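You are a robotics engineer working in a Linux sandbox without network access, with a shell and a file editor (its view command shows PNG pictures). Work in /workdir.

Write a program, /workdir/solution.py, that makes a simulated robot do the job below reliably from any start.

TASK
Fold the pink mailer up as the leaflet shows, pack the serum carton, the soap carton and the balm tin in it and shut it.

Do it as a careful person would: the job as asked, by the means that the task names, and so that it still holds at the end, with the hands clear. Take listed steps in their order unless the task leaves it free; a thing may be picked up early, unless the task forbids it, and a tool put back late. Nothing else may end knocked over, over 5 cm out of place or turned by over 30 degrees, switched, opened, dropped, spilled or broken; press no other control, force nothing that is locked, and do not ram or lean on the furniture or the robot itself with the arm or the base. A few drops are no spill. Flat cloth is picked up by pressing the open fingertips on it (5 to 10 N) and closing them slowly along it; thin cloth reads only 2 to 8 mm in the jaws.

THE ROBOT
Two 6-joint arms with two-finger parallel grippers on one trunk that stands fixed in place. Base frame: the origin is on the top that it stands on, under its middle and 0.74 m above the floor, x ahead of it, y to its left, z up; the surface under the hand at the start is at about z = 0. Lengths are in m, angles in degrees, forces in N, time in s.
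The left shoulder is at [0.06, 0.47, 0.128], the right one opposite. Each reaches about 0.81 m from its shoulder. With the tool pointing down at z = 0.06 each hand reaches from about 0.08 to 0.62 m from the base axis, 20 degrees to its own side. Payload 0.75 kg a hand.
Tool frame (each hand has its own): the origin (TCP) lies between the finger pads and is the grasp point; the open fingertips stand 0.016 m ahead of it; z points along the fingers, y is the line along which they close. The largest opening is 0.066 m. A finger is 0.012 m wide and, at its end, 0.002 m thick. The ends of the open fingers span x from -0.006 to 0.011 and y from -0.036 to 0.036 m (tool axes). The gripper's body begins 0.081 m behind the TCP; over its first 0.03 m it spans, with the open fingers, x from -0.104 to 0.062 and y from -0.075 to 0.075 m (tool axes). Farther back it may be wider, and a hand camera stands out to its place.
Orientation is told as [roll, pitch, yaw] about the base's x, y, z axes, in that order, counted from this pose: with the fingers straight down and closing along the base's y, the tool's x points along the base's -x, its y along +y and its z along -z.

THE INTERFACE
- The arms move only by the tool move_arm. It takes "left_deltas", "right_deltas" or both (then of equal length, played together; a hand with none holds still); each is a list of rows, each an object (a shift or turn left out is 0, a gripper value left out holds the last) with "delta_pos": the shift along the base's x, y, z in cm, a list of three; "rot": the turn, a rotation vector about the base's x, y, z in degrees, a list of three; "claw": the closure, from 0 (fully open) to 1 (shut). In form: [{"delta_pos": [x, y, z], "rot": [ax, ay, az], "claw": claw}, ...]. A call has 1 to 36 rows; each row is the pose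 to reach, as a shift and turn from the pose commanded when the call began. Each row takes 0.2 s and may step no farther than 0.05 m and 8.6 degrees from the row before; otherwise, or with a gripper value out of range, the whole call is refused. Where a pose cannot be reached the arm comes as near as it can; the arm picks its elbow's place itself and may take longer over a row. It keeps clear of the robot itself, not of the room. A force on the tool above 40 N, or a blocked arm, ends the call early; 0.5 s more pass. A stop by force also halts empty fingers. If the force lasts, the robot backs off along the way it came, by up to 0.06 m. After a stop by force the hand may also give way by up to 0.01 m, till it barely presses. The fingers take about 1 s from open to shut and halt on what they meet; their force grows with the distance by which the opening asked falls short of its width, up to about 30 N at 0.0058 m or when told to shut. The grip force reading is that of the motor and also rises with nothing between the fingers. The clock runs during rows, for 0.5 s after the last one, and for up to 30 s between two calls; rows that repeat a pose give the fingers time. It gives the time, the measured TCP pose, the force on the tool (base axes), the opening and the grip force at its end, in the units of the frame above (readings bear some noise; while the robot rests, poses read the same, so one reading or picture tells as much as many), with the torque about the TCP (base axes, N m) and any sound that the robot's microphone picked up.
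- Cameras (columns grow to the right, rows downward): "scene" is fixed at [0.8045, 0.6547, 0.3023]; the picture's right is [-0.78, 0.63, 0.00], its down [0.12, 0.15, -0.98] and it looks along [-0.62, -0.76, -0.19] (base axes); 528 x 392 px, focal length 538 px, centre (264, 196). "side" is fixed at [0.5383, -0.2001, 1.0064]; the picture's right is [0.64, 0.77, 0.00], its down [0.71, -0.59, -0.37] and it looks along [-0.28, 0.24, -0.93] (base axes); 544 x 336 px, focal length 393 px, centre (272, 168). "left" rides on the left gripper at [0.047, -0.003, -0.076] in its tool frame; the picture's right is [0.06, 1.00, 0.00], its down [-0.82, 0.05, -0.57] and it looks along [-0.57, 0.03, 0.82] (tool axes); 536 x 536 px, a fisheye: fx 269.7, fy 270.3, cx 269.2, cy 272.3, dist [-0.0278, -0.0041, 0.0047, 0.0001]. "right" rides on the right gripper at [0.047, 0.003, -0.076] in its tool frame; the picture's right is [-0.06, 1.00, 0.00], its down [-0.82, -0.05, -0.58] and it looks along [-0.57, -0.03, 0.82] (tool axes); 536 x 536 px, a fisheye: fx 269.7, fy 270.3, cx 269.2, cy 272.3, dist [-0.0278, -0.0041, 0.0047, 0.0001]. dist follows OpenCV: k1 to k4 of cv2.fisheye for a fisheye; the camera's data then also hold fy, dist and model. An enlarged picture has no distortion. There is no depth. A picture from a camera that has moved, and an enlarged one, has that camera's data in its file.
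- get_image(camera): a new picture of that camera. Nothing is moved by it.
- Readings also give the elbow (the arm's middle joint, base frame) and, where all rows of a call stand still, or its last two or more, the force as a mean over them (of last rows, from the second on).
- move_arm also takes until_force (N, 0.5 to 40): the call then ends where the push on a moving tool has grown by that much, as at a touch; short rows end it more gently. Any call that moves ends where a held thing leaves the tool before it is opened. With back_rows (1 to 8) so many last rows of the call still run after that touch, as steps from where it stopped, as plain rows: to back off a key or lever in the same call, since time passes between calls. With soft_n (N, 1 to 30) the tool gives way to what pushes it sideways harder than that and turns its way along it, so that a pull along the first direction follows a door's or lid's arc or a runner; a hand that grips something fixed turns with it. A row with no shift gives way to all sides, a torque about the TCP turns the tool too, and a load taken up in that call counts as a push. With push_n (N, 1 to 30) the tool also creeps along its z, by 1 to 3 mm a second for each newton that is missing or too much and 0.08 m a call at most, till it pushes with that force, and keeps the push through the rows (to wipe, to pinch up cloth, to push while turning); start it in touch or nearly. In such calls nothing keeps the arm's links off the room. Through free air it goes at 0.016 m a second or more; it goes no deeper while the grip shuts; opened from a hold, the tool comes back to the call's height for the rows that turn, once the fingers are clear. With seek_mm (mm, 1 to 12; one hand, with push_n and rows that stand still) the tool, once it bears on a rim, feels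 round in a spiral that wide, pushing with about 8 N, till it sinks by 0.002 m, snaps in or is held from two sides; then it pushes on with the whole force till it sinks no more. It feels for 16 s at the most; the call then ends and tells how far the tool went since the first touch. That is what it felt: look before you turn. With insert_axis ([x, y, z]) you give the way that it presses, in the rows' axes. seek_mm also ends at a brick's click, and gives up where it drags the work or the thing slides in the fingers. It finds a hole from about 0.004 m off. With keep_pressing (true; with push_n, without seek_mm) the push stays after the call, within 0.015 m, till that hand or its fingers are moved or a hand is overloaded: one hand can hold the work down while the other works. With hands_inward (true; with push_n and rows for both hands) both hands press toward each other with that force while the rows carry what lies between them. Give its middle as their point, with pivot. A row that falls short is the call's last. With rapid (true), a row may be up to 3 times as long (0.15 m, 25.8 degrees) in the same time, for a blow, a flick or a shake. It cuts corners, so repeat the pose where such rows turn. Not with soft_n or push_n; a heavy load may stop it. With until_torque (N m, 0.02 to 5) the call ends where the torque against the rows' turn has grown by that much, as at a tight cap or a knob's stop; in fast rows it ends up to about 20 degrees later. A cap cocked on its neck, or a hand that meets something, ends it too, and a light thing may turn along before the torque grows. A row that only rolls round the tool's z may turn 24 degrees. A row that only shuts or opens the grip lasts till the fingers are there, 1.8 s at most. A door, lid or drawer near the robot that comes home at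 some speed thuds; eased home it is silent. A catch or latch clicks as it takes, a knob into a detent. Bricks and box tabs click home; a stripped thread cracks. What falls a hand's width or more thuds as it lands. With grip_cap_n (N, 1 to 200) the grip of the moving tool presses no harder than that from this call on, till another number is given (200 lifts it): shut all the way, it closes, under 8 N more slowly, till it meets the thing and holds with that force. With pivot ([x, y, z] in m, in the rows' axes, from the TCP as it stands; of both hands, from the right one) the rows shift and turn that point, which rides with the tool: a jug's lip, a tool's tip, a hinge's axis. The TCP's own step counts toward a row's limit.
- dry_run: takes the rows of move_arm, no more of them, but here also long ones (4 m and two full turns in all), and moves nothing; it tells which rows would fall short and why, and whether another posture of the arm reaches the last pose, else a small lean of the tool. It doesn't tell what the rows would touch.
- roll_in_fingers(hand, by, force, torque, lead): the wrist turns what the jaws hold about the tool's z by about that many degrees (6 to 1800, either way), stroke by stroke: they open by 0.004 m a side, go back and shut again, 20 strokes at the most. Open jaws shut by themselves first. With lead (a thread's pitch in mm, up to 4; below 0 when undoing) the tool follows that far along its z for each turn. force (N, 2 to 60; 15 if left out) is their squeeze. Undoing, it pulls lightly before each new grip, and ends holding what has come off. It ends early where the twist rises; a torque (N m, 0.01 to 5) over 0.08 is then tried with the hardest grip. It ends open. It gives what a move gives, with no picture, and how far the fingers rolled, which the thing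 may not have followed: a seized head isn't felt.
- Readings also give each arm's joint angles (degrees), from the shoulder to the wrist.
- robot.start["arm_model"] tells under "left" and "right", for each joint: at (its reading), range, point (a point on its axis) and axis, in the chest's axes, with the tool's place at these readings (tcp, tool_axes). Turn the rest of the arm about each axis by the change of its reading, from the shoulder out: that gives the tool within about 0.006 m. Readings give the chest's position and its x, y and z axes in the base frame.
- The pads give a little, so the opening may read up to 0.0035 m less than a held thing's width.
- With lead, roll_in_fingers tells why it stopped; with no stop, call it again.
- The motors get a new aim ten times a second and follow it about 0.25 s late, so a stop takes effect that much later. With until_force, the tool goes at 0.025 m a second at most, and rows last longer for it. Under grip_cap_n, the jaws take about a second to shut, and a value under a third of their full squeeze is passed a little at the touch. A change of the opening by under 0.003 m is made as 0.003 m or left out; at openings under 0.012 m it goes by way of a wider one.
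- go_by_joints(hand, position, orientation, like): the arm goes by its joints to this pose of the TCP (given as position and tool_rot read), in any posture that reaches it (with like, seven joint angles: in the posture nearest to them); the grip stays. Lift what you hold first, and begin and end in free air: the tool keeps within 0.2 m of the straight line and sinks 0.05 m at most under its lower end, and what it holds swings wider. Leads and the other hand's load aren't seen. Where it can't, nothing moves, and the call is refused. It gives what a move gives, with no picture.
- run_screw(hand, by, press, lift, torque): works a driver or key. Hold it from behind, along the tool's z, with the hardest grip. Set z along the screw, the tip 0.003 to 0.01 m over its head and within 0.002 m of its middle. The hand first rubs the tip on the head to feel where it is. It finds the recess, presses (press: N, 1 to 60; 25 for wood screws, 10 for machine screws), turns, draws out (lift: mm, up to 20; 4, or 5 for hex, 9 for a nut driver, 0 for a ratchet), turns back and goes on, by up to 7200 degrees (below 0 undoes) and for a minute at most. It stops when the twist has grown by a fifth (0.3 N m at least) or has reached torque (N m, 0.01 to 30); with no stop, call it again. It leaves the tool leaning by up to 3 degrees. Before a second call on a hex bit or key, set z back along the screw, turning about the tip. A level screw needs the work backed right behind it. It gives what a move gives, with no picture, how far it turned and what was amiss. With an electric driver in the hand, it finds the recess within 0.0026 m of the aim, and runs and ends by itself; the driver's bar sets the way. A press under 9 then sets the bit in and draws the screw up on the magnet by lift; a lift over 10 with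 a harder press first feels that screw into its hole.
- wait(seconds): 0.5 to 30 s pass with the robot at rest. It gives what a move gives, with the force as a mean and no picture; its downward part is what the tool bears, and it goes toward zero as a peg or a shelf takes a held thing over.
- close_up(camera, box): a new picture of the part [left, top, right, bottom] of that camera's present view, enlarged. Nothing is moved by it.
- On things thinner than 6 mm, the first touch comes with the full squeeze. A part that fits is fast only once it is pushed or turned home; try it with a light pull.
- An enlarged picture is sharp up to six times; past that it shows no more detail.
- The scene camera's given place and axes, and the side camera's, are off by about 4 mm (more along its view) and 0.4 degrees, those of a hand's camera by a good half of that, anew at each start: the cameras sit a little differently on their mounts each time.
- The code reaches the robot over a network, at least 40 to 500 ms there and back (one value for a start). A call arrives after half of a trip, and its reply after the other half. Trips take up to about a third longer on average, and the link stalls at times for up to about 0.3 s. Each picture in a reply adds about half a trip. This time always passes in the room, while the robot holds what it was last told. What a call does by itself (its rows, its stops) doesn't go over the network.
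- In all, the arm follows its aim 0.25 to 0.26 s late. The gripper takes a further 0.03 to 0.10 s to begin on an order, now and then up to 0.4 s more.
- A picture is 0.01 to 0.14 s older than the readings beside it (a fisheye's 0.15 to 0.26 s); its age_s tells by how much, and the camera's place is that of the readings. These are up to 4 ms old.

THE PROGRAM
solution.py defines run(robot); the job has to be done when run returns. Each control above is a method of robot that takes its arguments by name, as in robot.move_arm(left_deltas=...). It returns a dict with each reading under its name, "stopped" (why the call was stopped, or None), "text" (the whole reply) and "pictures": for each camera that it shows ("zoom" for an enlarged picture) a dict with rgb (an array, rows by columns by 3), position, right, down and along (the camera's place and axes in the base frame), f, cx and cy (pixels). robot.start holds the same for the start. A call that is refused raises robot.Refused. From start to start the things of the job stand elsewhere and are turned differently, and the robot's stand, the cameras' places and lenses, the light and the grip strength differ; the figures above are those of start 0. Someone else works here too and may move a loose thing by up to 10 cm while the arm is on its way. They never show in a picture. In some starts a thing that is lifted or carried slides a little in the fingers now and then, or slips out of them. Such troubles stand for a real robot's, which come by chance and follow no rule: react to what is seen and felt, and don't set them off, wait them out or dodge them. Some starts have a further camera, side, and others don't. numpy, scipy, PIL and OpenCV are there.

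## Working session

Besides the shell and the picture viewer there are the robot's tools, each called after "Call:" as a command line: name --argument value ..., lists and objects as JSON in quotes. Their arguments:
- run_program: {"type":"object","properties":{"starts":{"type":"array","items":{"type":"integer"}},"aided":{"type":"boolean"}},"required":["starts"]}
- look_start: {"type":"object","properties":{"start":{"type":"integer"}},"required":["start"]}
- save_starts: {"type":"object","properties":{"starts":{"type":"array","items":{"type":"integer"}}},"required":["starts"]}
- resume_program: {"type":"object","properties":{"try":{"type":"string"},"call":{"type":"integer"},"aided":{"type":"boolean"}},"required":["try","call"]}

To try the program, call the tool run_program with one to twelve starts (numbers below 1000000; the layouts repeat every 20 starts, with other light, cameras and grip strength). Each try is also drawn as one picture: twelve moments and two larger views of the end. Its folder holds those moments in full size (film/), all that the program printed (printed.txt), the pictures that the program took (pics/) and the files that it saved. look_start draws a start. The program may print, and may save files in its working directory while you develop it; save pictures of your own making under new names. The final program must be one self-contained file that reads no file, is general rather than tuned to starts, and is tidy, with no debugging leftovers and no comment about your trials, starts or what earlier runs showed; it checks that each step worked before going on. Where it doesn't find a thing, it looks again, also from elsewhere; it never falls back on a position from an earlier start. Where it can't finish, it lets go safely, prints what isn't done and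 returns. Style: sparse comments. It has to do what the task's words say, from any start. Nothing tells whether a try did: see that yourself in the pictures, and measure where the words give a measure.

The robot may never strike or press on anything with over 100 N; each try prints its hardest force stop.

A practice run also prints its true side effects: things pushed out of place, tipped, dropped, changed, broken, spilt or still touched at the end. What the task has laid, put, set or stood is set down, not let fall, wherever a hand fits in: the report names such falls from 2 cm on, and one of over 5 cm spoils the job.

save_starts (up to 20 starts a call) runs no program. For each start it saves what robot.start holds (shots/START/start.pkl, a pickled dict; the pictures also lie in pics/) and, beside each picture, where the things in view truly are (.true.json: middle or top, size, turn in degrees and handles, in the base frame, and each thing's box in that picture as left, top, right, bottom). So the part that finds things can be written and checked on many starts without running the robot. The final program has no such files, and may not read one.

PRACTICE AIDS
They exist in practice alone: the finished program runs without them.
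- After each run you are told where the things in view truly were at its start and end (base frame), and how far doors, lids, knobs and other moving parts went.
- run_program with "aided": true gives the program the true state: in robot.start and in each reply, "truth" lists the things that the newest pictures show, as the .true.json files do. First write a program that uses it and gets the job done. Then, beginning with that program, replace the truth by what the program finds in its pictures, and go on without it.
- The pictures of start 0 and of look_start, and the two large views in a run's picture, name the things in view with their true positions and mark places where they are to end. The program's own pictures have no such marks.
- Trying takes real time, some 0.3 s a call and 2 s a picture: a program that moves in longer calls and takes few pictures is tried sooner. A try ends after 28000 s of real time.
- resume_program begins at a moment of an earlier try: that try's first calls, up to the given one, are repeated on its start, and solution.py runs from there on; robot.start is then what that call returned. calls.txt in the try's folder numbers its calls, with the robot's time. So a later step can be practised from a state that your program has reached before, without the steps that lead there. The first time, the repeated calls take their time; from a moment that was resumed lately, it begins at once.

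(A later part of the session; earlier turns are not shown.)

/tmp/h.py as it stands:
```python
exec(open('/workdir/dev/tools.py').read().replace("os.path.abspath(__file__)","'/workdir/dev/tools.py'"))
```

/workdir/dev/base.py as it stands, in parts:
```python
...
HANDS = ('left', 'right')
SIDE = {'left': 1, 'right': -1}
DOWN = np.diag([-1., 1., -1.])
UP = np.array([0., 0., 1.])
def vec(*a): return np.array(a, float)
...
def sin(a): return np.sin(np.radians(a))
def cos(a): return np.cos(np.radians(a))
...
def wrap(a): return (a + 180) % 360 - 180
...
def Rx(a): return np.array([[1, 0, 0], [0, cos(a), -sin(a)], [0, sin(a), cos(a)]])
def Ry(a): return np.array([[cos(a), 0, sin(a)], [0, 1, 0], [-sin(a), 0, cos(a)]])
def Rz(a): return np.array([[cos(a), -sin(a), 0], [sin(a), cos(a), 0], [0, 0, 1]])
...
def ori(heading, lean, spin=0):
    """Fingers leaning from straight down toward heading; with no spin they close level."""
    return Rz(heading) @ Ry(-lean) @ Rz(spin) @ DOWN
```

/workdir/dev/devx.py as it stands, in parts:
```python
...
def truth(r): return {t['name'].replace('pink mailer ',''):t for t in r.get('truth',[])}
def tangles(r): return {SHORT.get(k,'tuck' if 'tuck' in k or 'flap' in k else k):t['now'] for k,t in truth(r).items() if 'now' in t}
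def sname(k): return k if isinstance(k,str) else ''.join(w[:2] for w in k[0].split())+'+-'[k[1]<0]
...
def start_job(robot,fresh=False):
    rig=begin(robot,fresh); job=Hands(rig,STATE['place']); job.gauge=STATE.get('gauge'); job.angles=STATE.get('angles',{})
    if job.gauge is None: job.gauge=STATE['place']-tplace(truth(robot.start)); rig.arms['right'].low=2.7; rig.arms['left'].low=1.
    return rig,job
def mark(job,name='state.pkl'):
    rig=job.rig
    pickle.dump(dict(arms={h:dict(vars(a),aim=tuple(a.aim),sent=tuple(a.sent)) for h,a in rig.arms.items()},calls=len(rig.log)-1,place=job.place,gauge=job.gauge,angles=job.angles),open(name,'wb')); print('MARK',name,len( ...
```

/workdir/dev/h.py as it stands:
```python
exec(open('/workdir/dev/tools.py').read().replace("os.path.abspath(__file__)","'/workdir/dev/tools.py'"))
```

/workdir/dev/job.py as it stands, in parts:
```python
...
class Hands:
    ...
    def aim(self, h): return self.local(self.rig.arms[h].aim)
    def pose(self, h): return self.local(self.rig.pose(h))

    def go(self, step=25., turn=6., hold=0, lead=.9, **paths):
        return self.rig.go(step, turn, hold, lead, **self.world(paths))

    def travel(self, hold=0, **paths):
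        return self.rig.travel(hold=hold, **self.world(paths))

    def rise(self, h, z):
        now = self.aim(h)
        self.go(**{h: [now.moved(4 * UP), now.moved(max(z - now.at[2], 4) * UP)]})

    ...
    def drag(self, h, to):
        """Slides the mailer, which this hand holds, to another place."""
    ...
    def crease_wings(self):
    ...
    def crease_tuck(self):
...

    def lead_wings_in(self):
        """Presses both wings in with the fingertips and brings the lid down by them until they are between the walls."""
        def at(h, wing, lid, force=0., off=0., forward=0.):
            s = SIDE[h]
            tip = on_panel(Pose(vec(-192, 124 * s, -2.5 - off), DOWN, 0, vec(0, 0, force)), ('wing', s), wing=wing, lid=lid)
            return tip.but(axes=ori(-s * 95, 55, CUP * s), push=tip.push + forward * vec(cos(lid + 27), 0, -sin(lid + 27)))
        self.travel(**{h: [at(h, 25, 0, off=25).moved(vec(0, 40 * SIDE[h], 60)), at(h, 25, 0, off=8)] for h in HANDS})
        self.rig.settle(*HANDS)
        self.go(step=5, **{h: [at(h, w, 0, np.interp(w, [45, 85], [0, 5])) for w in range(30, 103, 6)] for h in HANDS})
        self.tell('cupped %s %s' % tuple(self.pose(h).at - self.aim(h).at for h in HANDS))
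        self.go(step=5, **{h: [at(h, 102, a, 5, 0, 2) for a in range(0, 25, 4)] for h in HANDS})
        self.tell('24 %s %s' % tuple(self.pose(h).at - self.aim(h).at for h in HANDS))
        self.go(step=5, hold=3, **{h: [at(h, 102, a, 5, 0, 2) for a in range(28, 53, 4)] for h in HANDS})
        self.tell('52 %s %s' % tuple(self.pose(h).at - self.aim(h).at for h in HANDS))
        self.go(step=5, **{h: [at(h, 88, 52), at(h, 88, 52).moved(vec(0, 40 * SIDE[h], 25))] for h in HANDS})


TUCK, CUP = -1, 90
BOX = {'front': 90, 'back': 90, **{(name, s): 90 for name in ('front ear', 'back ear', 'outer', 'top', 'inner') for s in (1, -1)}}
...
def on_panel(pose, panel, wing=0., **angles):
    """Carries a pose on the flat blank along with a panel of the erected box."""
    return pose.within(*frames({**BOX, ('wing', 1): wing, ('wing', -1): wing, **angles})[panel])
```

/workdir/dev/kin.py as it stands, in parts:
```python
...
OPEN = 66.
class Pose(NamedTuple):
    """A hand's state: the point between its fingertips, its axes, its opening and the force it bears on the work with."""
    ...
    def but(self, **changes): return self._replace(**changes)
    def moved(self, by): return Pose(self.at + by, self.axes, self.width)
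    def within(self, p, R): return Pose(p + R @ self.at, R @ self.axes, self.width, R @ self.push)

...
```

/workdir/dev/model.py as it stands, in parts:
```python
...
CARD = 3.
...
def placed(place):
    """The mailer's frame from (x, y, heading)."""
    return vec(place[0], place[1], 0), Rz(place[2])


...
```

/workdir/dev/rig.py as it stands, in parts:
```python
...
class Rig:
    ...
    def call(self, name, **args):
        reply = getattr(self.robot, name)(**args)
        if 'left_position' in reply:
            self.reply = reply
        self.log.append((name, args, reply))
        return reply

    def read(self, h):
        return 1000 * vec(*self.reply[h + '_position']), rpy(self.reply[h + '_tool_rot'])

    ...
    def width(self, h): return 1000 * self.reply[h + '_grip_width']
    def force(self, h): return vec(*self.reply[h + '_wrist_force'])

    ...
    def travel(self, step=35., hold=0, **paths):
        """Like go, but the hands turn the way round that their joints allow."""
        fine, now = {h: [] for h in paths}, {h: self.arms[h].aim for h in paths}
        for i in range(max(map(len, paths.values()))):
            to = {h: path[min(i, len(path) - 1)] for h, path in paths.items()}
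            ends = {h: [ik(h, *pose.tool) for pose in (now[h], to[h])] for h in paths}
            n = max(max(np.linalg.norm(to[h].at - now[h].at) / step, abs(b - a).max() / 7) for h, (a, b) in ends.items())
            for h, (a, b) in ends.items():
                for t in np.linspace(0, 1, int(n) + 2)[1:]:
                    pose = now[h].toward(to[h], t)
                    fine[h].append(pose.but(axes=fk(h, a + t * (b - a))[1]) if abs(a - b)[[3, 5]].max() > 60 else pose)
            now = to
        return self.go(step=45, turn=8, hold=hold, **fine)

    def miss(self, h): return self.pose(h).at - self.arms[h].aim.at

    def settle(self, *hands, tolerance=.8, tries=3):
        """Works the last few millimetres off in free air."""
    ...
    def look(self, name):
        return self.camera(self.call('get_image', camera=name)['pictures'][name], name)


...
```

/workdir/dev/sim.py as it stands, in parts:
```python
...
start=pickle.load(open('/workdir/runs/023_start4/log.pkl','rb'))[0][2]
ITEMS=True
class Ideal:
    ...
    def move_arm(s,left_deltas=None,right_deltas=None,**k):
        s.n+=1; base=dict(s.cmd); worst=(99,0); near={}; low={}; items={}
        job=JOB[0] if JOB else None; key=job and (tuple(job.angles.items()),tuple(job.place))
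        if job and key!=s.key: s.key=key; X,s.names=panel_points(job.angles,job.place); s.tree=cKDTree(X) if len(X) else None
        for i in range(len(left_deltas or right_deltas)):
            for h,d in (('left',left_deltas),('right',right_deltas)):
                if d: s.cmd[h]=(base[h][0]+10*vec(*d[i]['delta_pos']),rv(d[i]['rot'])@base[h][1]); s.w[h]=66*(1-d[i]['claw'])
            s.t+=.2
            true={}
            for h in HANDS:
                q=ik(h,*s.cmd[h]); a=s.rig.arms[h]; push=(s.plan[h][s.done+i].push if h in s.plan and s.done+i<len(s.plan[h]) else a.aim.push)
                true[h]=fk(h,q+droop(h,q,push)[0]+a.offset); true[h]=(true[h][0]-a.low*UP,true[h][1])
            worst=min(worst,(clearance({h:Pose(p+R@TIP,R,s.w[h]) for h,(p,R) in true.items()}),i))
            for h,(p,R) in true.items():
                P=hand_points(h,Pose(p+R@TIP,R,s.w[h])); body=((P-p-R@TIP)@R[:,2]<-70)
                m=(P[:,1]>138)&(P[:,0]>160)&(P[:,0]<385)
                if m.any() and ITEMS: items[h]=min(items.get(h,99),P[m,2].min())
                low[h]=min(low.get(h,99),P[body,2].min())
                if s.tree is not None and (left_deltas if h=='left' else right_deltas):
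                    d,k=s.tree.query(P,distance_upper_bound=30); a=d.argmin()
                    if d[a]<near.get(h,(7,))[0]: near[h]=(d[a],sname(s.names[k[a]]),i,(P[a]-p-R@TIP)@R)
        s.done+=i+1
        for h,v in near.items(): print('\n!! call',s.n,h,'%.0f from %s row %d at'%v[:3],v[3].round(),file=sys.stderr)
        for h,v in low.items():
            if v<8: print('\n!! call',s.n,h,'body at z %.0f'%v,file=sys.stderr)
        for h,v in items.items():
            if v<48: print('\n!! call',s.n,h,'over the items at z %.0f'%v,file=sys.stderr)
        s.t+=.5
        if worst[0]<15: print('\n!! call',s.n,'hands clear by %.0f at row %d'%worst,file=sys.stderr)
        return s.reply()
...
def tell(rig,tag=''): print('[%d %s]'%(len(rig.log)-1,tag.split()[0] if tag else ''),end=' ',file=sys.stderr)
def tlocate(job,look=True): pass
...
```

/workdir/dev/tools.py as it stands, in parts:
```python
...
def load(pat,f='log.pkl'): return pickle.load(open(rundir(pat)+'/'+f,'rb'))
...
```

```bash
cd /workdir/dev; cat >> job.py <<'E'


# name: (size, place in the box, sideways tilt of the hand there, grip's offset along the item)
ITEMS = {'balm tin': (vec(48, 48, 22), (23, -5), 0, 0), 'soap carton': (vec(68, 44, 22), (-19, 45), 7, 0),
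         'serum carton': (vec(96, 29, 29), (-2, -53), -7, -8)}
GRIP_AXES = ori(180, 13, 180)


def pack(job, name, at, yaw):
    rig, (size, (u, v), tilt, off) = job.rig, ITEMS[name]
    grip = Pose(vec(off, 0, 9), GRIP_AXES, min(size[1] + 26, OPEN))
    take = grip.within(at, Rz(yaw))
    rig.travel(left=[take.moved(95 * UP)])
    rig.go(step=15, left=[take.moved((size[2] - 3) * UP)])
    rig.settle('left')
    rig.go(step=10, left=[take])
    rig.go(hold=5, left=[take.but(width=0)])
    job.tell('gripped %.1f %s' % (rig.width('left'), rig.miss('left')))
    held = grip.but(width=0)
    put = held.within(vec(u, v, CARD + size[1] / 2 * abs(sin(tilt))), Rx(tilt))
    rig.go(step=15, left=[held.within(at + 85 * UP, Rz(yaw))])
    job.travel(left=[put.moved(85 * UP)])
    job.go(step=15, left=[put.moved(30 * UP)])
    rig.settle('left')
    job.go(step=6, left=[put.moved(-UP)])
    job.tell('down %s %s' % (job.pose('left').at - put.at, rig.force('left')))
    job.go(hold=3, left=[put.but(width=size[1] + 5)])
    job.go(step=15, left=[put.moved(90 * UP).but(width=size[1] + 5)])
E
cat > h1.py <<'E'
def things(job):
    T=truth(job.rig.reply); p,R=placed(job.place-job.gauge)
    print({k:((1000*vec(*T[k]['centre'])-p)@R).round().tolist()+[round(wrap(T[k]['yaw']-job.place[2])),T[k]['tilt']] for k in ITEMS if k in T})
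def run(robot):
    rig,job=start_job(robot); A=job.angles
    try:
        A.clear(); A.update(BOX); del A['outer',1],A['top',1],A['inner',1]
        rig.travel(right=[Pose(vec(330,-300,170),ori(0,0))])
        job.drag('left',vec(235,-15,0))
        job.go(hold=3,left=[job.aim('left').but(width=24,push=0*UP)]); job.rise('left',100); A.update(BOX)
        tlocate(job); job.tell('dragged'); mark(job,'t0.pkl'); T=truth(rig.reply)
        for name in ITEMS:
            t=T[name]; pack(job,name,vec(*(1000*vec(*t['centre'][:2])+job.gauge[:2]),9),t['yaw'] if name!='balm tin' else 70)
            rig.look('left'); job.tell(); things(job); tlocate(job,False)
        job.travel(left=[Pose(vec(60,180,230),ori(0,0))]); tlocate(job); mark(job,'t1.pkl')
        del A['lid' if 0 else 'front']
        job.crease_wings(); job.tell('wings'); A['wing',1]=A['wing',-1]=45; mark(job,'t2.pkl')
        job.travel(left=[Pose(vec(0,220,200),ori(-95,30,90))]); tlocate(job)
        job.crease_tuck(); job.tell('tuck'); A['tuck']=50; tlocate(job); mark(job,'t3.pkl')
        job.lead_wings_in(); tlocate(job); job.tell('in')
    finally: mark(job); pickle.dump(rig.log,open('log.pkl','wb'))
E
sed -i 's/^ITEMS=True/OVER=True/; s/if m.any() and ITEMS/if m.any() and OVER/' sim.py
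cd ..; ./mk h1.py '052*' state.pkl; python3 dev/sim.py resume
```

```text
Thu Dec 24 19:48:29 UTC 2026

dry ok 56 calls 119 s
!! call 2 left 1 from frea+ row 0 at [-12. -10. -16.]

!! call 3 left 3 from frea+ row 0 at [ -5. -12.  -0.]
[4 dragged] 
!! call 6 left over the items at z 19

!! call 7 left over the items at z 0

!! call 8 left over the items at z 2
[8 gripped] 
!! call 9 left over the items at z 26

!! call 11 left 3 from front row 3 at [-28. -24. -52.]

!! call 12 left 1 from front row 5 at [-30.  24. -56.]
[12 down] 
!! call 13 left 1 from front row 0 at [-30. -51. -56.]

!! call 14 left 3 from front row 0 at [-27. -50. -48.]
[15 ] 
!! call 17 left over the items at z 21

!! call 18 left over the items at z 3

!! call 19 left over the items at z 4
[19 gripped] 
!! call 20 left over the items at z 26

!! call 21 left 1 from lid row 17 at [ 58.  11. -80.]

!! call 22 left 1 from lid row 2 at [ 58. -11. -88.]

!! call 23 left 1 from lid row 2 at [ 58.  -0. -88.]
[23 down] 
!! call 24 left 0 from in+ row 0 at [-28.  48. -52.]

!! call 25 left 1 from lid row 0 at [ 58.   0. -88.]
[26 ] 
!! call 27 left 1 from tuck row 0 at [ 58.  11. -80.]

!! call 28 left over the items at z 30

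!! call 29 left over the items at z 4

!! call 30 left over the items at z 5
[30 gripped] 
!! call 31 left over the items at z 26

!! call 32 left 1 from tuck row 5 at [ 58.  -0. -88.]

!! call 33 left 6 from lid row 3 at [ 58. -11. -80.]

!! call 34 left 6 from lid row 4 at [ 58. -11. -80.]
[34 down] 
!! call 35 left 6 from lid row 0 at [ 58. -11. -80.]

!! call 36 left 6 from to- row 0 at [-25. -41. -44.]
[37 ] 
!! call 41 left 1 from wi+ row 0 at [ -9.   4. -40.]

!! call 41 right 0 from wi- row 0 at [ -6.  -2. -24.]
[41 wings] 
!! call 42 left 1 from wi+ row 1 at [ 2. -2.  0.]

!! call 42 right 0 from wi- row 0 at [ -6.  -2. -24.]
[42 wings] 
!! call 43 left 1 from wi+ row 9 at [ -6. -26. -24.]

!! call 43 right 0 from wi- row 8 at [-12.  22. -16.]
[44 wings] 
!! call 46 right 5 from tuck row 5 at [-5. 17.  0.]

!! call 47 right 4 from tuck row 4 at [ 24.   0. -80.]

!! call 48 right 1 from tuck row 0 at [  3.  -2. -20.]
[48 tuck] 
!! call 49 right 1 from tuck row 0 at [  3.  -2. -20.]
[49 tuck] 
!! call 50 right 1 from tuck row 10 at [ 5. 12. -0.]
[51 tuck] 
!! call 53 left 0 from wi+ row 5 at [-7. -0. -4.]

!! call 53 right 1 from wi- row 5 at [-2.  2.  0.]
[53 cupped] 
!! call 54 left 1 from wi+ row 0 at [ 14.   3. -28.]

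!! call 54 right 1 from wi- row 5 at [ 19.   4. -44.]
[54 24] 
!! call 55 left 1 from in+ row 13 at [-7.  0. -4.]

!! call 55 right 3 from to- row 13 at [-2. -2.  0.]
[55 52] 
!! call 56 left 4 from to+ row 0 at [ 5.  2. -0.]
[56 in] 
```

```bash
cd /workdir/dev; python3 - <<'E'
s=open('rig.py').read()
s=s.replace("""            now = to
        return self.go(step=45""","""            now = to
        for h in paths:
            self.arms[h].trim = np.zeros(6)
        return self.go(step=45""")
open('rig.py','w').write(s)
s=open('job.py').read()
s=s[:s.index("# name: (size, place")]+'''# name: (size, place in the box, the hand's forward lean and sideways tilt, grip's offset along the item)
ITEMS = {'balm tin': (vec(48, 48, 22), (22, -5), 0, 0, 0), 'soap carton': (vec(68, 44, 22), (-19, 45), 19, 7, 0),
         'serum carton': (vec(96, 29, 29), (-2, -53), 15, -7, -8)}


def pack(job, name, at, yaw):
    rig, (size, (u, v), lean, tilt, off) = job.rig, ITEMS[name]
    grip = Pose(vec(off, 0, 9), ori(180, lean, 180), min(size[1] + 26, OPEN))
    take, gate = grip.within(at, Rz(yaw)), grip.within(vec(35, 170, 95), np.eye(3))
    rig.travel(left=[gate.within(*placed(job.place)), take.moved(80 * UP)])
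    rig.go(step=15, left=[take.moved((size[2] - 3) * UP)])
    rig.settle('left')
    rig.go(step=10, left=[take])
    rig.go(hold=5, left=[take.but(width=0)])
    job.tell('gripped %.1f %s' % (rig.width('left'), rig.miss('left')))
    held = grip.but(width=0)
    put = held.within(vec(u, v, CARD + size[1] / 2 * abs(sin(tilt))), Rx(tilt))
    rig.go(step=15, left=[held.within(at + 80 * UP, Rz(yaw))])
    job.travel(left=[gate.but(width=0), put.moved(vec(10, 0, 85))])
    job.go(step=15, left=[put.moved(vec(0, 0, 70)), put.moved(30 * UP)])
    rig.settle('left')
    job.go(step=6, left=[put.moved(-UP)])
    job.tell('down %s %s' % (job.pose('left').at - put.at, rig.force('left')))
    job.go(hold=3, left=[put.but(width=size[1] + 5)])
    job.go(step=15, left=[put.moved(by).but(width=size[1] + 5) for by in (60 * UP, vec(15, 0, 95))])
'''
open('job.py','w').write(s)
E
python3 -c "
import pickle;S=pickle.load(open('/workdir/runs/052_start4/state.pkl','rb'))
for h,a in S['arms'].items(): print(h,a['low'],a['trim'],a['offset'])"
cd ..; ./mk h1.py '052*' state.pkl; python3 dev/sim.py resume 2>&1 | grep -v '^$' | head -40
```

```text
left 0.7131456308285258 [-0.02959725  1.          0.83823405  0.30653331  0.07469429 -0.21825062] [-0.26346481 -0.40268241  0.49461945  1.18055893  1.28179817  1.7496507 ]
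right 1.4654466607476868 [-0.26686954  0.46905072  0.7299367   0.14535833  0.04354278  0.        ] [ 0.12524192 -0.24885005 -0.33487979 -0.06059775  2.43853205  1.48387488]
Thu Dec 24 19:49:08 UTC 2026
!! call 2 left 1 from frea+ row 0 at [-12. -10. -16.]
!! call 3 left 3 from frea+ row 0 at [ -5. -12.  -0.]
[4 dragged] 
!! call 6 left over the items at z 31
!! call 7 left over the items at z 12
!! call 8 left over the items at z 13
[8 gripped] 
!! call 9 left over the items at z 37
[12 down] [15 ] 
!! call 17 left over the items at z 31
!! call 18 left over the items at z 12
!! call 19 left over the items at z 12
[19 gripped] 
!! call 20 left over the items at z 34
[23 down] 
!! call 24 left 4 from in+ row 0 at [-27.  48. -48.]
[26 ] 
!! call 28 left over the items at z 39
!! call 29 left over the items at z 13
!! call 30 left over the items at z 13
[30 gripped] 
!! call 31 left over the items at z 34
[34 down] 
!! call 35 left 4 from in- row 0 at [-27. -41. -48.]
[37 ] 
!! call 41 left 1 from wi+ row 0 at [-2.  2. -0.]
!! call 41 right 0 from wi- row 0 at [-16.  -2. -24.]
[41 wings] 
!! call 42 left 1 from wi+ row 2 at [-9. -6. -8.]
!! call 42 right 0 from wi- row 0 at [ -6.  -2. -24.]
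[42 wings] 
!! call 43 left 2 from wi+ row 9 at [ -9. -18.  -8.]
!! call 43 right 2 from wi- row 8 at [-10.  20. -12.]
[44 wings] 
!! call 48 right 0 from tuck row 0 at [  3.  -2. -24.]
[48 tuck] 
!! call 49 right 0 from tuck row 0 at [  3.  -2. -24.]
[49 tuck] 
!! call 50 right 1 from tuck row 10 at [ 6. 16. -4.]
[51 tuck] 
```

Call:
resume_program --try "052_start4" --call 220 --aided true

```text
start 4: the program ran to its end; ended at 596 s after 88 calls; force stops 0; side effects: none; picture: runs/053_start4/film.png
truly, at the start (base frame, m): pink mailer middle [0.277, -0.128, 0.002], turned 93.0 degrees; serum carton middle [0.198, 0.23, 0.024], turned 88.0 degrees; pink mailer inside top [0.273, -0.128, 0.003], turned 93.0 degrees; soap carton middle [0.268, 0.228, 0.02], turned 81.0 degrees; balm tin middle [0.341, 0.213, 0.02], turned 85.0 degrees; pink mailer right outer wall middle [0.27, 0.001, 0.002], turned to -0.0 degrees (shut 90.0, open 0.0); pink mailer right front ear middle [0.358, -0.001, 0.002], turned to -0.0 degrees (shut 90.0, open 0.0); pink mailer front wall middle [0.366, -0.122, 0.002], turned to 0.0 degrees (shut 90.0, open 0.0); pink mailer right wall top middle [0.268, 0.035, 0.002], turned to 0.0 degrees (shut 90.0, open 0.0); pink mailer right back ear middle [0.182, -0.012, 0.002], turned to 0.0 degrees (shut 90.0, open 0.0); pink mailer back wall middle [0.188, -0.133, 0.002], turned to -0.0 degrees (shut 90.0, open 0.0); pink mailer right inner wall middle [0.266, 0.068, 0.002], turned to 0.0 degrees (shut 90.0, open 0.0); order board middle [0.27, 0.224, 0.005], turned 85.0 degrees; pink mailer left outer wall middle [0.285, -0.256, 0.002], turned to -0.0 degrees (shut 90.0, open 0.0); pink mailer right lid wing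 middle [0.093, -0.029, 0.002], turned to 0.0 degrees (shut 90.0, open 0.0); pink mailer left front ear middle [0.373, -0.243, 0.002], turned to -0.0 degrees (shut 90.0, open 0.0)
truly, at the end (base frame, m): pink mailer middle [0.234, -0.007, 0.002], turned 91.0 degrees; serum carton middle [0.232, -0.06, 0.018], turned -1.0 degrees; pink mailer inside top [0.23, -0.007, 0.003], turned 91.0 degrees; soap carton middle [0.213, 0.038, 0.014], turned -2.0 degrees; balm tin middle [0.257, -0.012, 0.014], turned 15.0 degrees; pink mailer right wall top middle [0.233, 0.088, 0.062], turned to 92.9 degrees (shut 90.0, open 0.0); pink mailer left wall top middle [0.235, -0.102, 0.063], turned to 80.7 degrees (shut 90.0, open 0.0); pink mailer right lid wing middle [0.19, 0.093, 0.121], turned to 54.2 degrees (shut 90.0, open 0.0); pink mailer left lid wing middle [0.193, -0.108, 0.121], turned to 53.4 degrees (shut 90.0, open 0.0); pink mailer right front ear middle [0.266, 0.089, 0.031], turned to 89.5 degrees (shut 90.0, open 0.0); pink mailer right outer wall middle [0.233, 0.092, 0.032], turned to 89.6 degrees (shut 90.0, open 0.0); pink mailer right inner wall middle [0.233, 0.085, 0.032], turned to 86.4 degrees (shut 90.0, open 0.0); pink mailer left front ear middle [0.268, -0.101, 0.031], turned to 89.5 degrees (shut 90.0, open 0.0); pink mailer left outer wall middle [0.235, -0.105, 0.032], turned to 89.6 degrees (shut 90.0, open 0.0); pink mailer left inner wall middle [0.235, -0.098, 0.034], turned to 98.5 degrees (shut 90.0, open 0.0); pink mailer right back ear middle [0.2, 0.088, 0.031], turned to 89.5 degrees (shut 90.0, open 0.0)
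truly, parts that move: pink mailer right outer wall turns from 90 (shut) to 0 (open) degrees: -0 at the start, -0 to 90 on the way, 89.6 at the end; pink mailer right front ear turns from 90 (shut) to 0 (open) degrees: -0 at the start, -0 to 89.6 on the way, 89.5 at the end; pink mailer front wall turns from 90 (shut) to 0 (open) degrees: 0 at the start, 0 to 89.4 on the way, 89.4 at the end; pink mailer right wall top turns from 90 (shut) to 0 (open) degrees: 0 at the start, 0 to 94.2 on the way, 92.9 at the end; pink mailer right back ear turns from 90 (shut) to 0 (open) degrees: 0 at the start, 0 to 89.6 on the way, 89.5 at the end; pink mailer back wall turns from 90 (shut) to 0 (open) degrees: -0 at the start, -0 to 90.4 on the way, 89.5 at the end; pink mailer right inner wall turns from 90 (shut) to 0 (open) degrees: 0 at the start, 0 to 86.4 on the way, 86.4 at the end; pink mailer left outer wall turns from 90 (shut) to 0 (open) degrees: -0 at the start, -0 to 90.4 on the way, 89.6 at the end
5 dragged [242.9  -9.5   0.4] z2 t0 back=89.3 baea+=89.5 frea+=89.5 front=89.1 in+=86.3 ou+=89.5 to+=93.0 wi+=1.0
MARK t0.pkl 5
12 gripped 46.6 [0.1 0.  2.5] [242.9  -9.5   0.4] z2 t0 frea-=89.5 to-=80.7
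19 down [ 0.5 -0.   3.3] [-0.2  1.5  6.9] [242.8  -9.6   0.3] z2 t0 baea-=89.5 in-=98.5 ou-=89.6
22  [242.9  -9.8   0.2] z2 t0 
{'balm tin': [23.0, -5.0, 14.0, 15, 0], 'soap carton': [27.0, 237.0, 20.0, 81, 0], 'serum carton': [-43.0, 240.0, 24.0, 88, 0]}
29 gripped 43.2 [1.9 1.6 3.8] [242.9  -9.5   0.4] z2 t0 
36 down [-0.4 -0.1  4.8] [ 0.5  2.  11.7] [242.9  -9.5   0.4] z2 t0 
39  [242.9  -9.5   0.4] z2 t0 
{'balm tin': [23.0, -4.0, 14.0, 15, 0], 'soap carton': [-21.0, 45.0, 14.0, -2, 0], 'serum carton': [-44.0, 240.0, 24.0, 88, 0]}
46 gripped 27.8 [3.2 1.8 4.9] [242.9  -9.5   0.4] z2 t0 
53 down [ 0.3 -1.8  6.4] [-0.3  1.2  5.6] [243.1  -9.8   0.4] z2 t0 
56  [243.1  -9.8   0.4] z2 t0 
{'balm tin': [23.0, -5.0, 14.0, 15, 0], 'soap carton': [-21.0, 45.0, 14.0, -2, 0], 'serum carton': [-2.0, -53.0, 18.0, -1, 0]}
MARK t1.pkl 58
64 wings held 1.8 1.8 [242.   -9.3   1.1] z2 t0 lid=0.8
65 wings bent [-1.8 -2.9 10.4] [-1.  -0.5  1.1] [242.  -12.5   0. ] z2 t0 wi+=89.6 wi-=90.9
67 wings [241.3 -12.3  -0.9] z2 t0 wi+=49.0 wi-=49.7
MARK t2.pkl 67
75 tuck held 1.8 [241.1 -12.6  -0.7] z2 t0 back=90.4 lid=-0.3
76 tuck bent [-1.9  0.9  0.4] [2.2 2.5 8.4] [241.  -12.5  -0.6] z3 t1 back=89.5 lid=1.4 tuck=106.4
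78 tuck [241. -12.   0.] z2 t0 lid=-0.2 tuck=55.1
MARK t3.pkl 79
84 cupped [-2.7 -4.   2.4] [-2.2  2.   3. ] [239.  -12.    0.6] z2 t0 lid=-2.3 wi+=102.6 wi-=99.6
85 24 [-4.  -4.7  2.1] [-2.   3.8  3.3] [234.   -7.    0.6] z2 t0 wi+=54.2 wi-=53.4
86 52 [-5.9 -5.4  3.8] [-3.6  3.5  3.6] [234.   -7.    0.6] z2 t0 
88 in [234.   -7.    0.6] z2 t0 
MARK state.pkl 88
```

View /workdir/runs/053_start4/film.png

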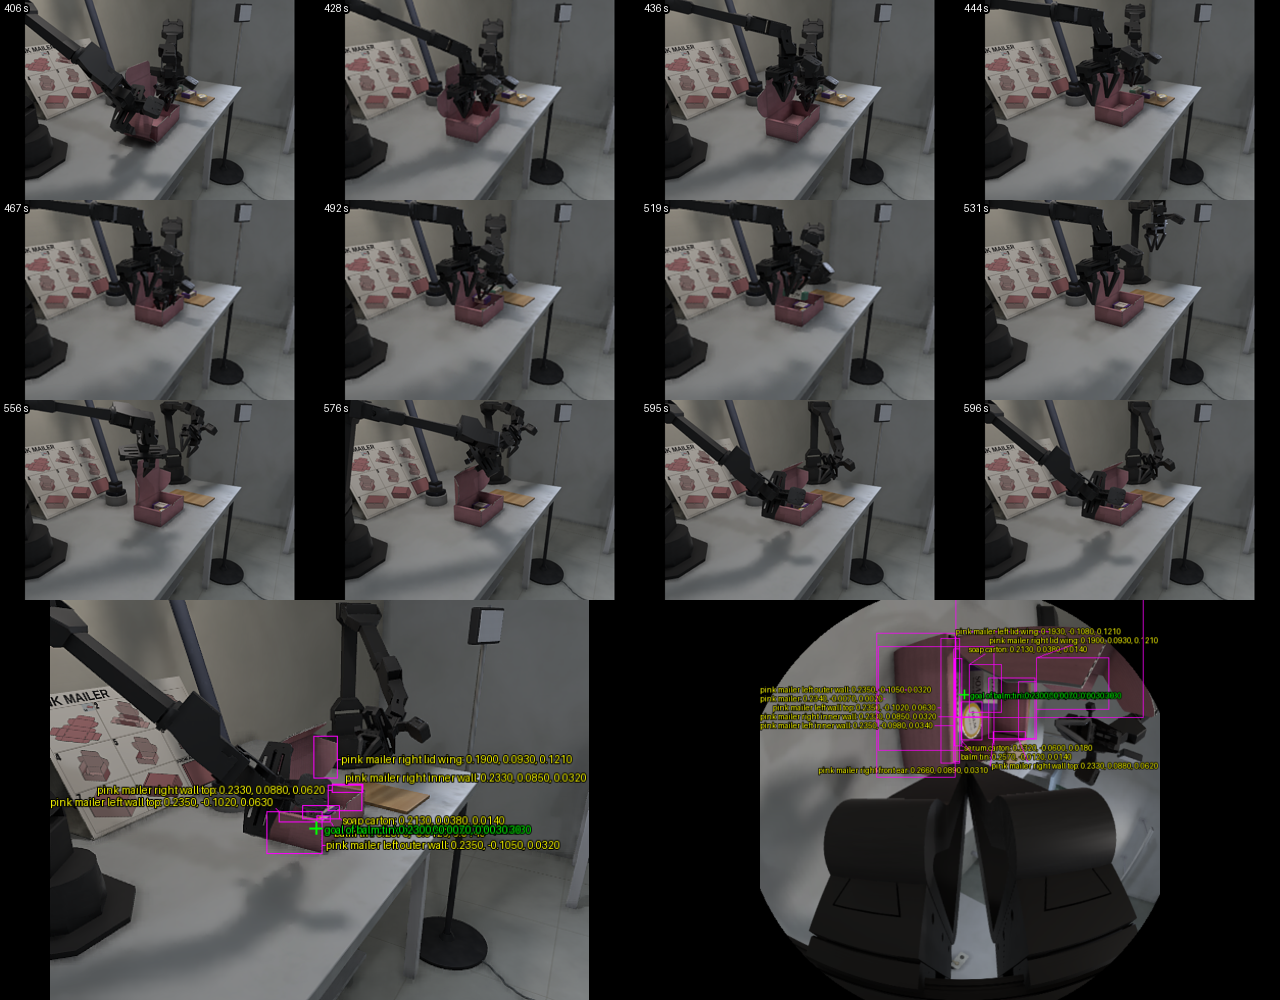

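```bash
cd /workdir; python3 - <<'E'
exec(open('/workdir/dev/h.py').read())
l=load('053*')
for i in range(80,89):
    r=l[i][2]; T=truth(r); print(i,l[i][0],r['t'],r.get('left_wrist_force'),r.get('right_wrist_force'),{sname(k):v for k,v in tangles(r).items() if sname(k) in('lid','wi+','wi-','tuck','back')},T['pink mailer']['centre'],T['pink mailer']['tilt'],r['text'].split('\n')[-1][:80])
E
ls runs/053_start4/film
```

```text
80 move_arm 578.7 [-0.5, 1.7, -0.1] [-1.5, -0.6, -0.6] {'wi-': 49.7, 'wi+': 49.0, 'tuck': 55.1, 'lid': -0.2} [0.241, -0.012, 0.002] 0 chest axes: [[1.0, 0.0, 0.0], [0.0, 1.0, 0.0], [0.0, 0.0, 1.0]]
81 move_arm 579.5 [0.4, 0.5, 0.5] [-0.5, 0.2, 0.6] {'wi-': 49.7, 'wi+': 49.0, 'lid': -0.2} [0.241, -0.012, 0.002] 0 chest axes: [[1.0, 0.0, 0.0], [0.0, 1.0, 0.0], [0.0, 0.0, 1.0]]
82 move_arm 580.5 [-0.1, -0.4, 0.6] [-0.2, 0.7, 0.7] {'wi-': 49.7, 'wi+': 49.0, 'lid': -0.2} [0.241, -0.012, 0.002] 0 chest axes: [[1.0, 0.0, 0.0], [0.0, 1.0, 0.0], [0.0, 0.0, 1.0]]
83 move_arm 581.3 [1.1, 0.2, 1.0] [-1.5, 0.6, 1.1] {'wi+': 49.0, 'wi-': 49.7, 'lid': -0.2} [0.241, -0.012, 0.002] 0 chest axes: [[1.0, 0.0, 0.0], [0.0, 1.0, 0.0], [0.0, 0.0, 1.0]]
84 move_arm 585.0 [-0.9, 3.5, -0.2] [-0.6, -2.4, 0.1] {'wi-': 99.6, 'wi+': 102.6, 'lid': -2.3, 'tuck': 55.0} [0.239, -0.012, 0.002] 0 chest axes: [[1.0, 0.0, 0.0], [0.0, 1.0, 0.0], [0.0, 0.0, 1.0]]
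85 move_arm 588.2 [-1.0, 1.8, 0.1] [-1.0, -0.8, -0.1] {'wi-': 53.4, 'wi+': 54.2} [0.234, -0.007, 0.002] 0 chest axes: [[1.0, 0.0, 0.0], [0.0, 1.0, 0.0], [0.0, 0.0, 1.0]]
86 move_arm 592.3 [0.1, -0.9, 0.7] [0.7, 0.4, 1.3] {'wi-': 53.4, 'wi+': 54.2} [0.234, -0.007, 0.002] 0 chest axes: [[1.0, 0.0, 0.0], [0.0, 1.0, 0.0], [0.0, 0.0, 1.0]]
87 move_arm 595.3 [1.9, -1.9, -1.4] [1.7, 0.9, -1.6] {'wi+': 54.2, 'wi-': 53.4} [0.234, -0.007, 0.002] 0 chest axes: [[1.0, 0.0, 0.0], [0.0, 1.0, 0.0], [0.0, 0.0, 1.0]]
00_406s.png
01_428s.png
02_436s.png
03_444s.png
04_467s.png
05_492s.png
06_519s.png
07_531s.png
08_556s.png
09_576s.png
10_595s.png
11_596s.pngTraceback (most recent call last):
  File "<stdin>", line 4, in <module>
KeyError: 't'
```

```bash
cd /workdir/dev; python3 - <<'E'
s=open('job.py').read()
a=s.index("    def lead_wings_in(self):"); b=s.index("TUCK, CUP =")
s=s[:a]+'''    def set_wings(self):
        """Brings each wing on round with one finger and pinches it against the lid."""
        def at(h, angle, r=40, force=0.):
            s, width = SIDE[h], 4 + r * sin(angle)
            return Pose(vec(width / 2 - 63.5, s * (89 + r * cos(angle)), 128), ori(-92 * s, 62), width, vec(0, -s * force * sin(angle), 0))
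        self.travel(**{h: [at(h, 25).moved(vec(0, 55 * SIDE[h], 50)), at(h, 25).moved(vec(0, 20 * SIDE[h], 0))] for h in HANDS})
        self.rig.settle(*HANDS)
        self.go(step=6, **{h: [at(h, a, 40, 3 * (a > 65)) for a in range(25, 156, 7)] for h in HANDS})
        self.tell('swept')
        self.go(hold=5, **{h: [at(h, 180).but(width=0).moved(vec(4, 0, 0)).but(width=0)] for h in HANDS})
        self.tell('pinched %.1f %.1f' % tuple(map(self.rig.width, HANDS)))
        self.rig.call('wait', seconds=6)
        self.go(step=6, **{h: [at(h, a) for a in range(160, 69, -10)] + [at(h, 70).moved(vec(0, 50 * SIDE[h], 25))] for h in HANDS})

    def tuck_in(self):
        """Bends the tuck under with a fingertip and brings the lid down by it, the other hand behind the box."""
        def at(tuck, lid, force=0., off=0., drag=0.):
            tip = on_panel(Pose(vec(-261, 10, -2 - off), DOWN, 0, vec(-drag, 0, force)), 'tuck', tuck=tuck, lid=lid)
            return tip.but(axes=Ry(np.interp(tuck + lid, [70, 175], [5, 46])) @ ori(90, 15, 0))
        stop = Pose(vec(-63, 10, 42), ori(-45, 55), 0)
        def both(path, **options):
            self.go(step=6, right=path, left=[stop.but(push=vec(max(-to.push[0] + .2 * to.push[2], 0), 0, 0)) for to in path], **options)
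            self.tell('%s %s %s %s' % (*(self.pose(h).at - self.aim(h).at for h in HANDS), *map(self.rig.force, HANDS)))
        self.travel(left=[stop.moved(vec(-25, 150, 80)), stop.moved(vec(-25, 30, 20)), stop.moved(vec(-6, 0, 0))],
                    right=[at(40, 0, off=25).moved(vec(0, -150, 40)), at(40, 0, off=25), at(40, 0, off=4)])
        self.rig.settle(*HANDS)
        both([at(t, 0, np.interp(t, [55, 105], [0, 9])) for t in range(45, 109, 7)])
        both([at(108, a, 9, 0, 3) for a in range(0, 31, 3)])
        both([at(108, a, 9, 0, 3) for a in range(33, 55, 3)])
        both([at(108, a, 9, 0, 3) for a in range(56, 69, 2)], hold=2)
        both([at(100, 68, 3), at(92, 68), at(90, 68, off=15)])

    def press_lid(self):
        def at(lid, force=0., off=0.):
            return on_panel(Pose(vec(-218, 10, -2 - off), DOWN, 0, vec(0, 0, force)), 'lid', lid=lid).but(axes=ori(90, 15, 0))
        self.travel(right=[self.aim('right').moved(vec(10, 0, 70)), at(55, off=5)])
        self.go(step=5, right=[at(a, np.interp(a, [62, 70], [0, 7])) for a in range(58, 91, 3)] + [at(90, 12)], hold=5)
        self.tell('pressed %s %s' % (self.pose('right').at - self.aim('right').at, self.rig.force('right')))
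        self.go(step=5, right=[at(90), at(80), at(60, off=20)])


'''+s[b:]
s=s.replace(".but(width=0).moved(vec(4, 0, 0)).but(width=0)",".moved(vec(4, 0, 0)).but(width=0)")
open('job.py','w').write(s)
E
cat > h2.py <<'E'
def run(robot):
    rig,job=start_job(robot); A=job.angles; A.update(BOX)
    try:
        tlocate(job,False); job.tell(); del A['wing',1],A['wing',-1]; A['wing',1]=A['wing',-1]=95
        job.set_wings(); tlocate(job); job.tell('set'); mark(job,'t2.pkl')
        job.travel(left=[Pose(vec(-60,220,170),ori(-70,50))])
        job.crease_tuck(); job.tell('tuck'); A['tuck']=55; tlocate(job); mark(job,'t3.pkl')
        job.tuck_in(); A['lid']=68; A['tuck']=95; tlocate(job); job.tell('in'); mark(job,'t4.pkl')
        job.press_lid(); job.tell('off'); rig.call('wait',seconds=10); rig.look('scene'); job.tell()
    finally: mark(job); pickle.dump(rig.log,open('log.pkl','wb'))
E
cd ..; ./mk h2.py '053*' t2.pkl; python3 dev/sim.py resume 2>&1 | grep -v '^$' | head -60
```

```text
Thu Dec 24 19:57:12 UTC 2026
[0 ] 
!! call 2 left 1 from wi+ row 21 at [  4.  31. -36.]
!! call 2 right 0 from wi- row 18 at [ -8. -20. -32.]
[2 swept] 
!! call 3 left 0 from lid row 0 at [-16.  -2. -24.]
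!! call 3 right 0 from lid row 1 at [-5.  2.  0.]
[3 pinched] 
!! call 5 left 1 from wi+ row 2 at [ -8.  18. -32.]
!! call 5 right 1 from wi- row 2 at [ -8. -33. -32.]
[5 set] 
!! call 9 right 0 from tuck row 0 at [  3.  -2. -24.]
[9 tuck] 
!! call 10 right 0 from tuck row 0 at [  3.  -2. -24.]
[10 tuck] 
!! call 11 right 1 from tuck row 10 at [ 6. 16. -4.]
[12 tuck] 
!! call 13 left 5 from wi+ row 25 at [-33.  67. -88.]
!! call 13 right 5 from tuck row 25 at [ 5. -2. -0.]
!! call 14 left 1 from wi+ row 10 at [-33.  58. -88.]
!! call 14 right 0 from tuck row 2 at [  9.  -8. -12.]
!! call 14 hands clear by 14 at row 1
[14 [-0.] 
!! call 15 left 1 from back row 0 at [-2.  2. -0.]
!! call 15 right 1 from tuck row 0 at [-19.   3. -32.]
[15 [-0.1] 
!! call 16 left 1 from back row 0 at [-9.  6. -8.]
[16 [] 
!! call 17 left 1 from back row 0 at [-9.  6. -8.]
[17 [] 
!! call 18 left 0 from back row 0 at [-9.  6. -8.]
[18 [] [18 in] Traceback (most recent call last):
  File "/workdir/dev/sim.py", line 75, in <module>
    with contextlib.redirect_stdout(io.StringIO()): run(R)
                                                    ~~~^^^
  File "/workdir/solution.py", line 949, in run
    job.press_lid(); job.tell('off'); rig.call('wait',seconds=10); rig.look('scene'); job.tell()
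    ~~~~~~~~~~~~~^^
  File "/workdir/solution.py", line 819, in press_lid
    self.travel(right=[self.aim('right').moved(vec(10, 0, 70)), at(55, off=5)])
    ~~~~~~~~~~~^^^^^^^^^^^^^^^^^^^^^^^^^^^^^^^^^^^^^^^^^^^^^^^^^^^^^^^^^^^^^^^^
  File "/workdir/solution.py", line 554, in travel
    return self.rig.travel(hold=hold, **self.world(paths))
           ~~~~~~~~~~~~~~~^^^^^^^^^^^^^^^^^^^^^^^^^^^^^^^^
  File "/workdir/solution.py", line 242, in travel
    return self.go(step=45, turn=8, hold=hold, **fine)
           ~~~~~~~^^^^^^^^^^^^^^^^^^^^^^^^^^^^^^^^^^^^
  File "/workdir/dev/sim.py", line 67, in _go
    r=_g(self,step,turn,hold,lead,**paths); self.robot.plan={}; return r
  File "/workdir/solution.py", line 215, in go
    raise Stuck('the %s hand cannot reach %s %s' % (h, to.at.round(), q.round()))
Stuck: the right hand cannot reach [321.   0. 157.] [ 47.  59.  15.  44. 114. -23.]
```

```bash
cd /workdir/dev; python3 - <<'E'
s=open('job.py').read()
s=s.replace("stop = Pose(vec(-63, 10, 42), ori(-45, 55), 0)","stop = Pose(vec(-63, 22, 42), ori(-33, 58), 0)")
s=s.replace("Pose(vec(-261, 10, -2 - off)","Pose(vec(-261, 15, -2 - off)")
s=s.replace("self.aim('right').moved(vec(10, 0, 70)), at(55, off=5)]","at(55, off=5).moved(vec(40, 0, 5)).but(axes=Ry(15) @ ori(90, 15)), at(55, off=5)]")
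open('job.py','w').write(s)
E
cd ..; ./mk h2.py '053*' t2.pkl; python3 dev/sim.py resume 2>&1 | grep -v '^$' | tail -22
```

```text
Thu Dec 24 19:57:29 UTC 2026
[10 tuck] 
!! call 11 right 1 from tuck row 10 at [ 6. 16. -4.]
[12 tuck] 
!! call 13 left 6 from back row 27 at [-5.  2.  0.]
!! call 13 right 5 from tuck row 27 at [ 5. -2.  0.]
!! call 14 left 2 from back row 1 at [-2.  2.  0.]
!! call 14 right 0 from tuck row 3 at [-10.  -8. -12.]
[14 [-0.] 
!! call 15 left 2 from back row 0 at [-5.  0. -0.]
!! call 15 right 1 from tuck row 0 at [ 13.  14. -24.]
[15 [-0.] 
!! call 16 left 1 from back row 7 at [-5. -0. -0.]
[16 [] 
!! call 17 left 0 from back row 0 at [-5.  2. -0.]
[17 [] 
!! call 18 left 2 from back row 1 at [-2.  2. -0.]
[18 [] [18 in] 
!! call 20 right 1 from lid row 9 at [  9.  -8. -12.]
[20 pressed] 
!! call 21 right 0 from lid row 4 at [  9.   1. -12.]
[21 off] [23 ] 
dry ok 23 calls 80 s
```

Call:
resume_program --try "053_start4" --call 287 --aided true

```text
start 4: the program crashed; ended at 562 s after 5 calls; force stops 1, the hardest at 48 N; side effects: mailer lid is still touched; mailer right dust is still touched; mailer left dust is still touched; picture: runs/054_start4/film.png
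truly, at the start (base frame, m): pink mailer middle [0.277, -0.128, 0.002], turned 93.0 degrees; serum carton middle [0.198, 0.23, 0.024], turned 88.0 degrees; pink mailer inside top [0.273, -0.128, 0.003], turned 93.0 degrees; soap carton middle [0.268, 0.228, 0.02], turned 81.0 degrees; balm tin middle [0.341, 0.213, 0.02], turned 85.0 degrees; pink mailer right outer wall middle [0.27, 0.001, 0.002], turned to -0.0 degrees (shut 90.0, open 0.0); pink mailer right front ear middle [0.358, -0.001, 0.002], turned to -0.0 degrees (shut 90.0, open 0.0); pink mailer front wall middle [0.366, -0.122, 0.002], turned to 0.0 degrees (shut 90.0, open 0.0); pink mailer right wall top middle [0.268, 0.035, 0.002], turned to 0.0 degrees (shut 90.0, open 0.0); pink mailer right back ear middle [0.182, -0.012, 0.002], turned to 0.0 degrees (shut 90.0, open 0.0); pink mailer back wall middle [0.188, -0.133, 0.002], turned to -0.0 degrees (shut 90.0, open 0.0); pink mailer right inner wall middle [0.266, 0.068, 0.002], turned to 0.0 degrees (shut 90.0, open 0.0); order board middle [0.27, 0.224, 0.005], turned 85.0 degrees; pink mailer left outer wall middle [0.285, -0.256, 0.002], turned to -0.0 degrees (shut 90.0, open 0.0); pink mailer right lid wing middle [0.093, -0.029, 0.002], turned to 0.0 degrees (shut 90.0, open 0.0); pink mailer left front ear middle [0.373, -0.243, 0.002], turned to -0.0 degrees (shut 90.0, open 0.0)
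truly, at the end (base frame, m): pink mailer middle [0.293, -0.013, 0.002], turned 90.0 degrees; serum carton middle [0.292, -0.067, 0.018], turned -1.0 degrees; soap carton middle [0.272, 0.031, 0.014], turned -2.0 degrees; balm tin middle [0.317, -0.019, 0.014], turned 14.0 degrees; pink mailer right lid wing middle [0.258, 0.087, 0.119], turned to 53.7 degrees (shut 90.0, open 0.0); pink mailer left lid wing middle [0.258, -0.114, 0.119], turned to 50.2 degrees (shut 90.0, open 0.0); pink mailer right wall top middle [0.293, 0.082, 0.062], turned to 92.9 degrees (shut 90.0, open 0.0); pink mailer left wall top middle [0.294, -0.108, 0.063], turned to 80.8 degrees (shut 90.0, open 0.0); pink mailer lid middle [0.24, -0.013, 0.12], turned to 3.0 degrees (shut 90.0, open 0.0); pink mailer right back ear middle [0.261, 0.082, 0.03], turned to 89.5 degrees (shut 90.0, open 0.0); pink mailer right outer wall middle [0.293, 0.086, 0.032], turned to 89.6 degrees (shut 90.0, open 0.0); pink mailer right inner wall middle [0.293, 0.079, 0.032], turned to 86.4 degrees (shut 90.0, open 0.0); pink mailer left inner wall middle [0.294, -0.104, 0.034], turned to 98.5 degrees (shut 90.0, open 0.0); pink mailer left outer wall middle [0.294, -0.111, 0.032], turned to 89.6 degrees (shut 90.0, open 0.0); pink mailer tuck flap middle [0.246, -0.013, 0.204], turned to -0.0 degrees (shut 90.0, open 0.0); pink mailer back wall middle [0.235, -0.013, 0.032], turned to 91.3 degrees (shut 90.0, open 0.0)
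truly, parts that move: pink mailer right outer wall turns from 90 (shut) to 0 (open) degrees: -0 at the start, -0 to 90 on the way, 89.6 at the end; pink mailer right front ear turns from 90 (shut) to 0 (open) degrees: -0 at the start, -0 to 89.6 on the way, 89.5 at the end; pink mailer front wall turns from 90 (shut) to 0 (open) degrees: 0 at the start, 0 to 89.3 on the way, 89.3 at the end; pink mailer right wall top turns from 90 (shut) to 0 (open) degrees: 0 at the start, 0 to 94.2 on the way, 92.9 at the end; pink mailer right back ear turns from 90 (shut) to 0 (open) degrees: 0 at the start, 0 to 89.6 on the way, 89.5 at the end; pink mailer back wall turns from 90 (shut) to 0 (open) degrees: -0 at the start, -0 to 91.3 on the way, 91.3 at the end; pink mailer right inner wall turns from 90 (shut) to 0 (open) degrees: 0 at the start, 0 to 86.4 on the way, 86.4 at the end; pink mailer left outer wall turns from 90 (shut) to 0 (open) degrees: -0 at the start, -0 to 89.6 on the way, 89.6 at the end
0  [241.3 -12.3  -0.9] z2 t0 frea-=89.5 in+=86.4 in-=98.5 ou+=89.6 ou-=89.6 to+=93.0 to-=80.7 wi+=49.0 wi-=49.7
STOP 562.3 stopped in row 20 (right hand): the force on the tool passed its limit at 48 N (the readings are from after the stop); the commanded pose is now the measured one
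MARK state.pkl 5
Traceback (most recent call last):
  File "solution.py", line 945, in run
    job.set_wings(); tlocate(job); job.tell('set'); mark(job,'t2.pkl')
    ~~~~~~~~~~~~~^^
  File "solution.py", line 791, in set_wings
    self.go(step=6, **{h: [at(h, a, 40, 3 * (a > 65)) for a in range(25, 156, 7)] for h in HANDS})
    ~~~~~~~^^^^^^^^^^^^^^^^^^^^^^^^^^^^^^^^^^^^^^^^^^^^^^^^^^^^^^^^^^^^^^^^^^^^^^^^^^^^^^^^^^^^^^^
  File "solution.py", line 551, in go
    return self.rig.go(step, turn, hold, lead, **self.world(paths))
           ~~~~~~~~~~~^^^^^^^^^^^^^^^^^^^^^^^^^^^^^^^^^^^^^^^^^^^^^
  File "solution.py", line 221, in go
    return self.send(rows)
           ~~~~~~~~~^^^^^^
  File "solution.py", line 199, in send
    raise Stuck('a hand was stopped: %s' % reply['stopped'])
<run_path>.Stuck: a hand was stopped: stopped in row 20 (right hand): the force on the tool passed its limit at 48 N (the readings are from after the stop); the commanded pose is now the measured one
```

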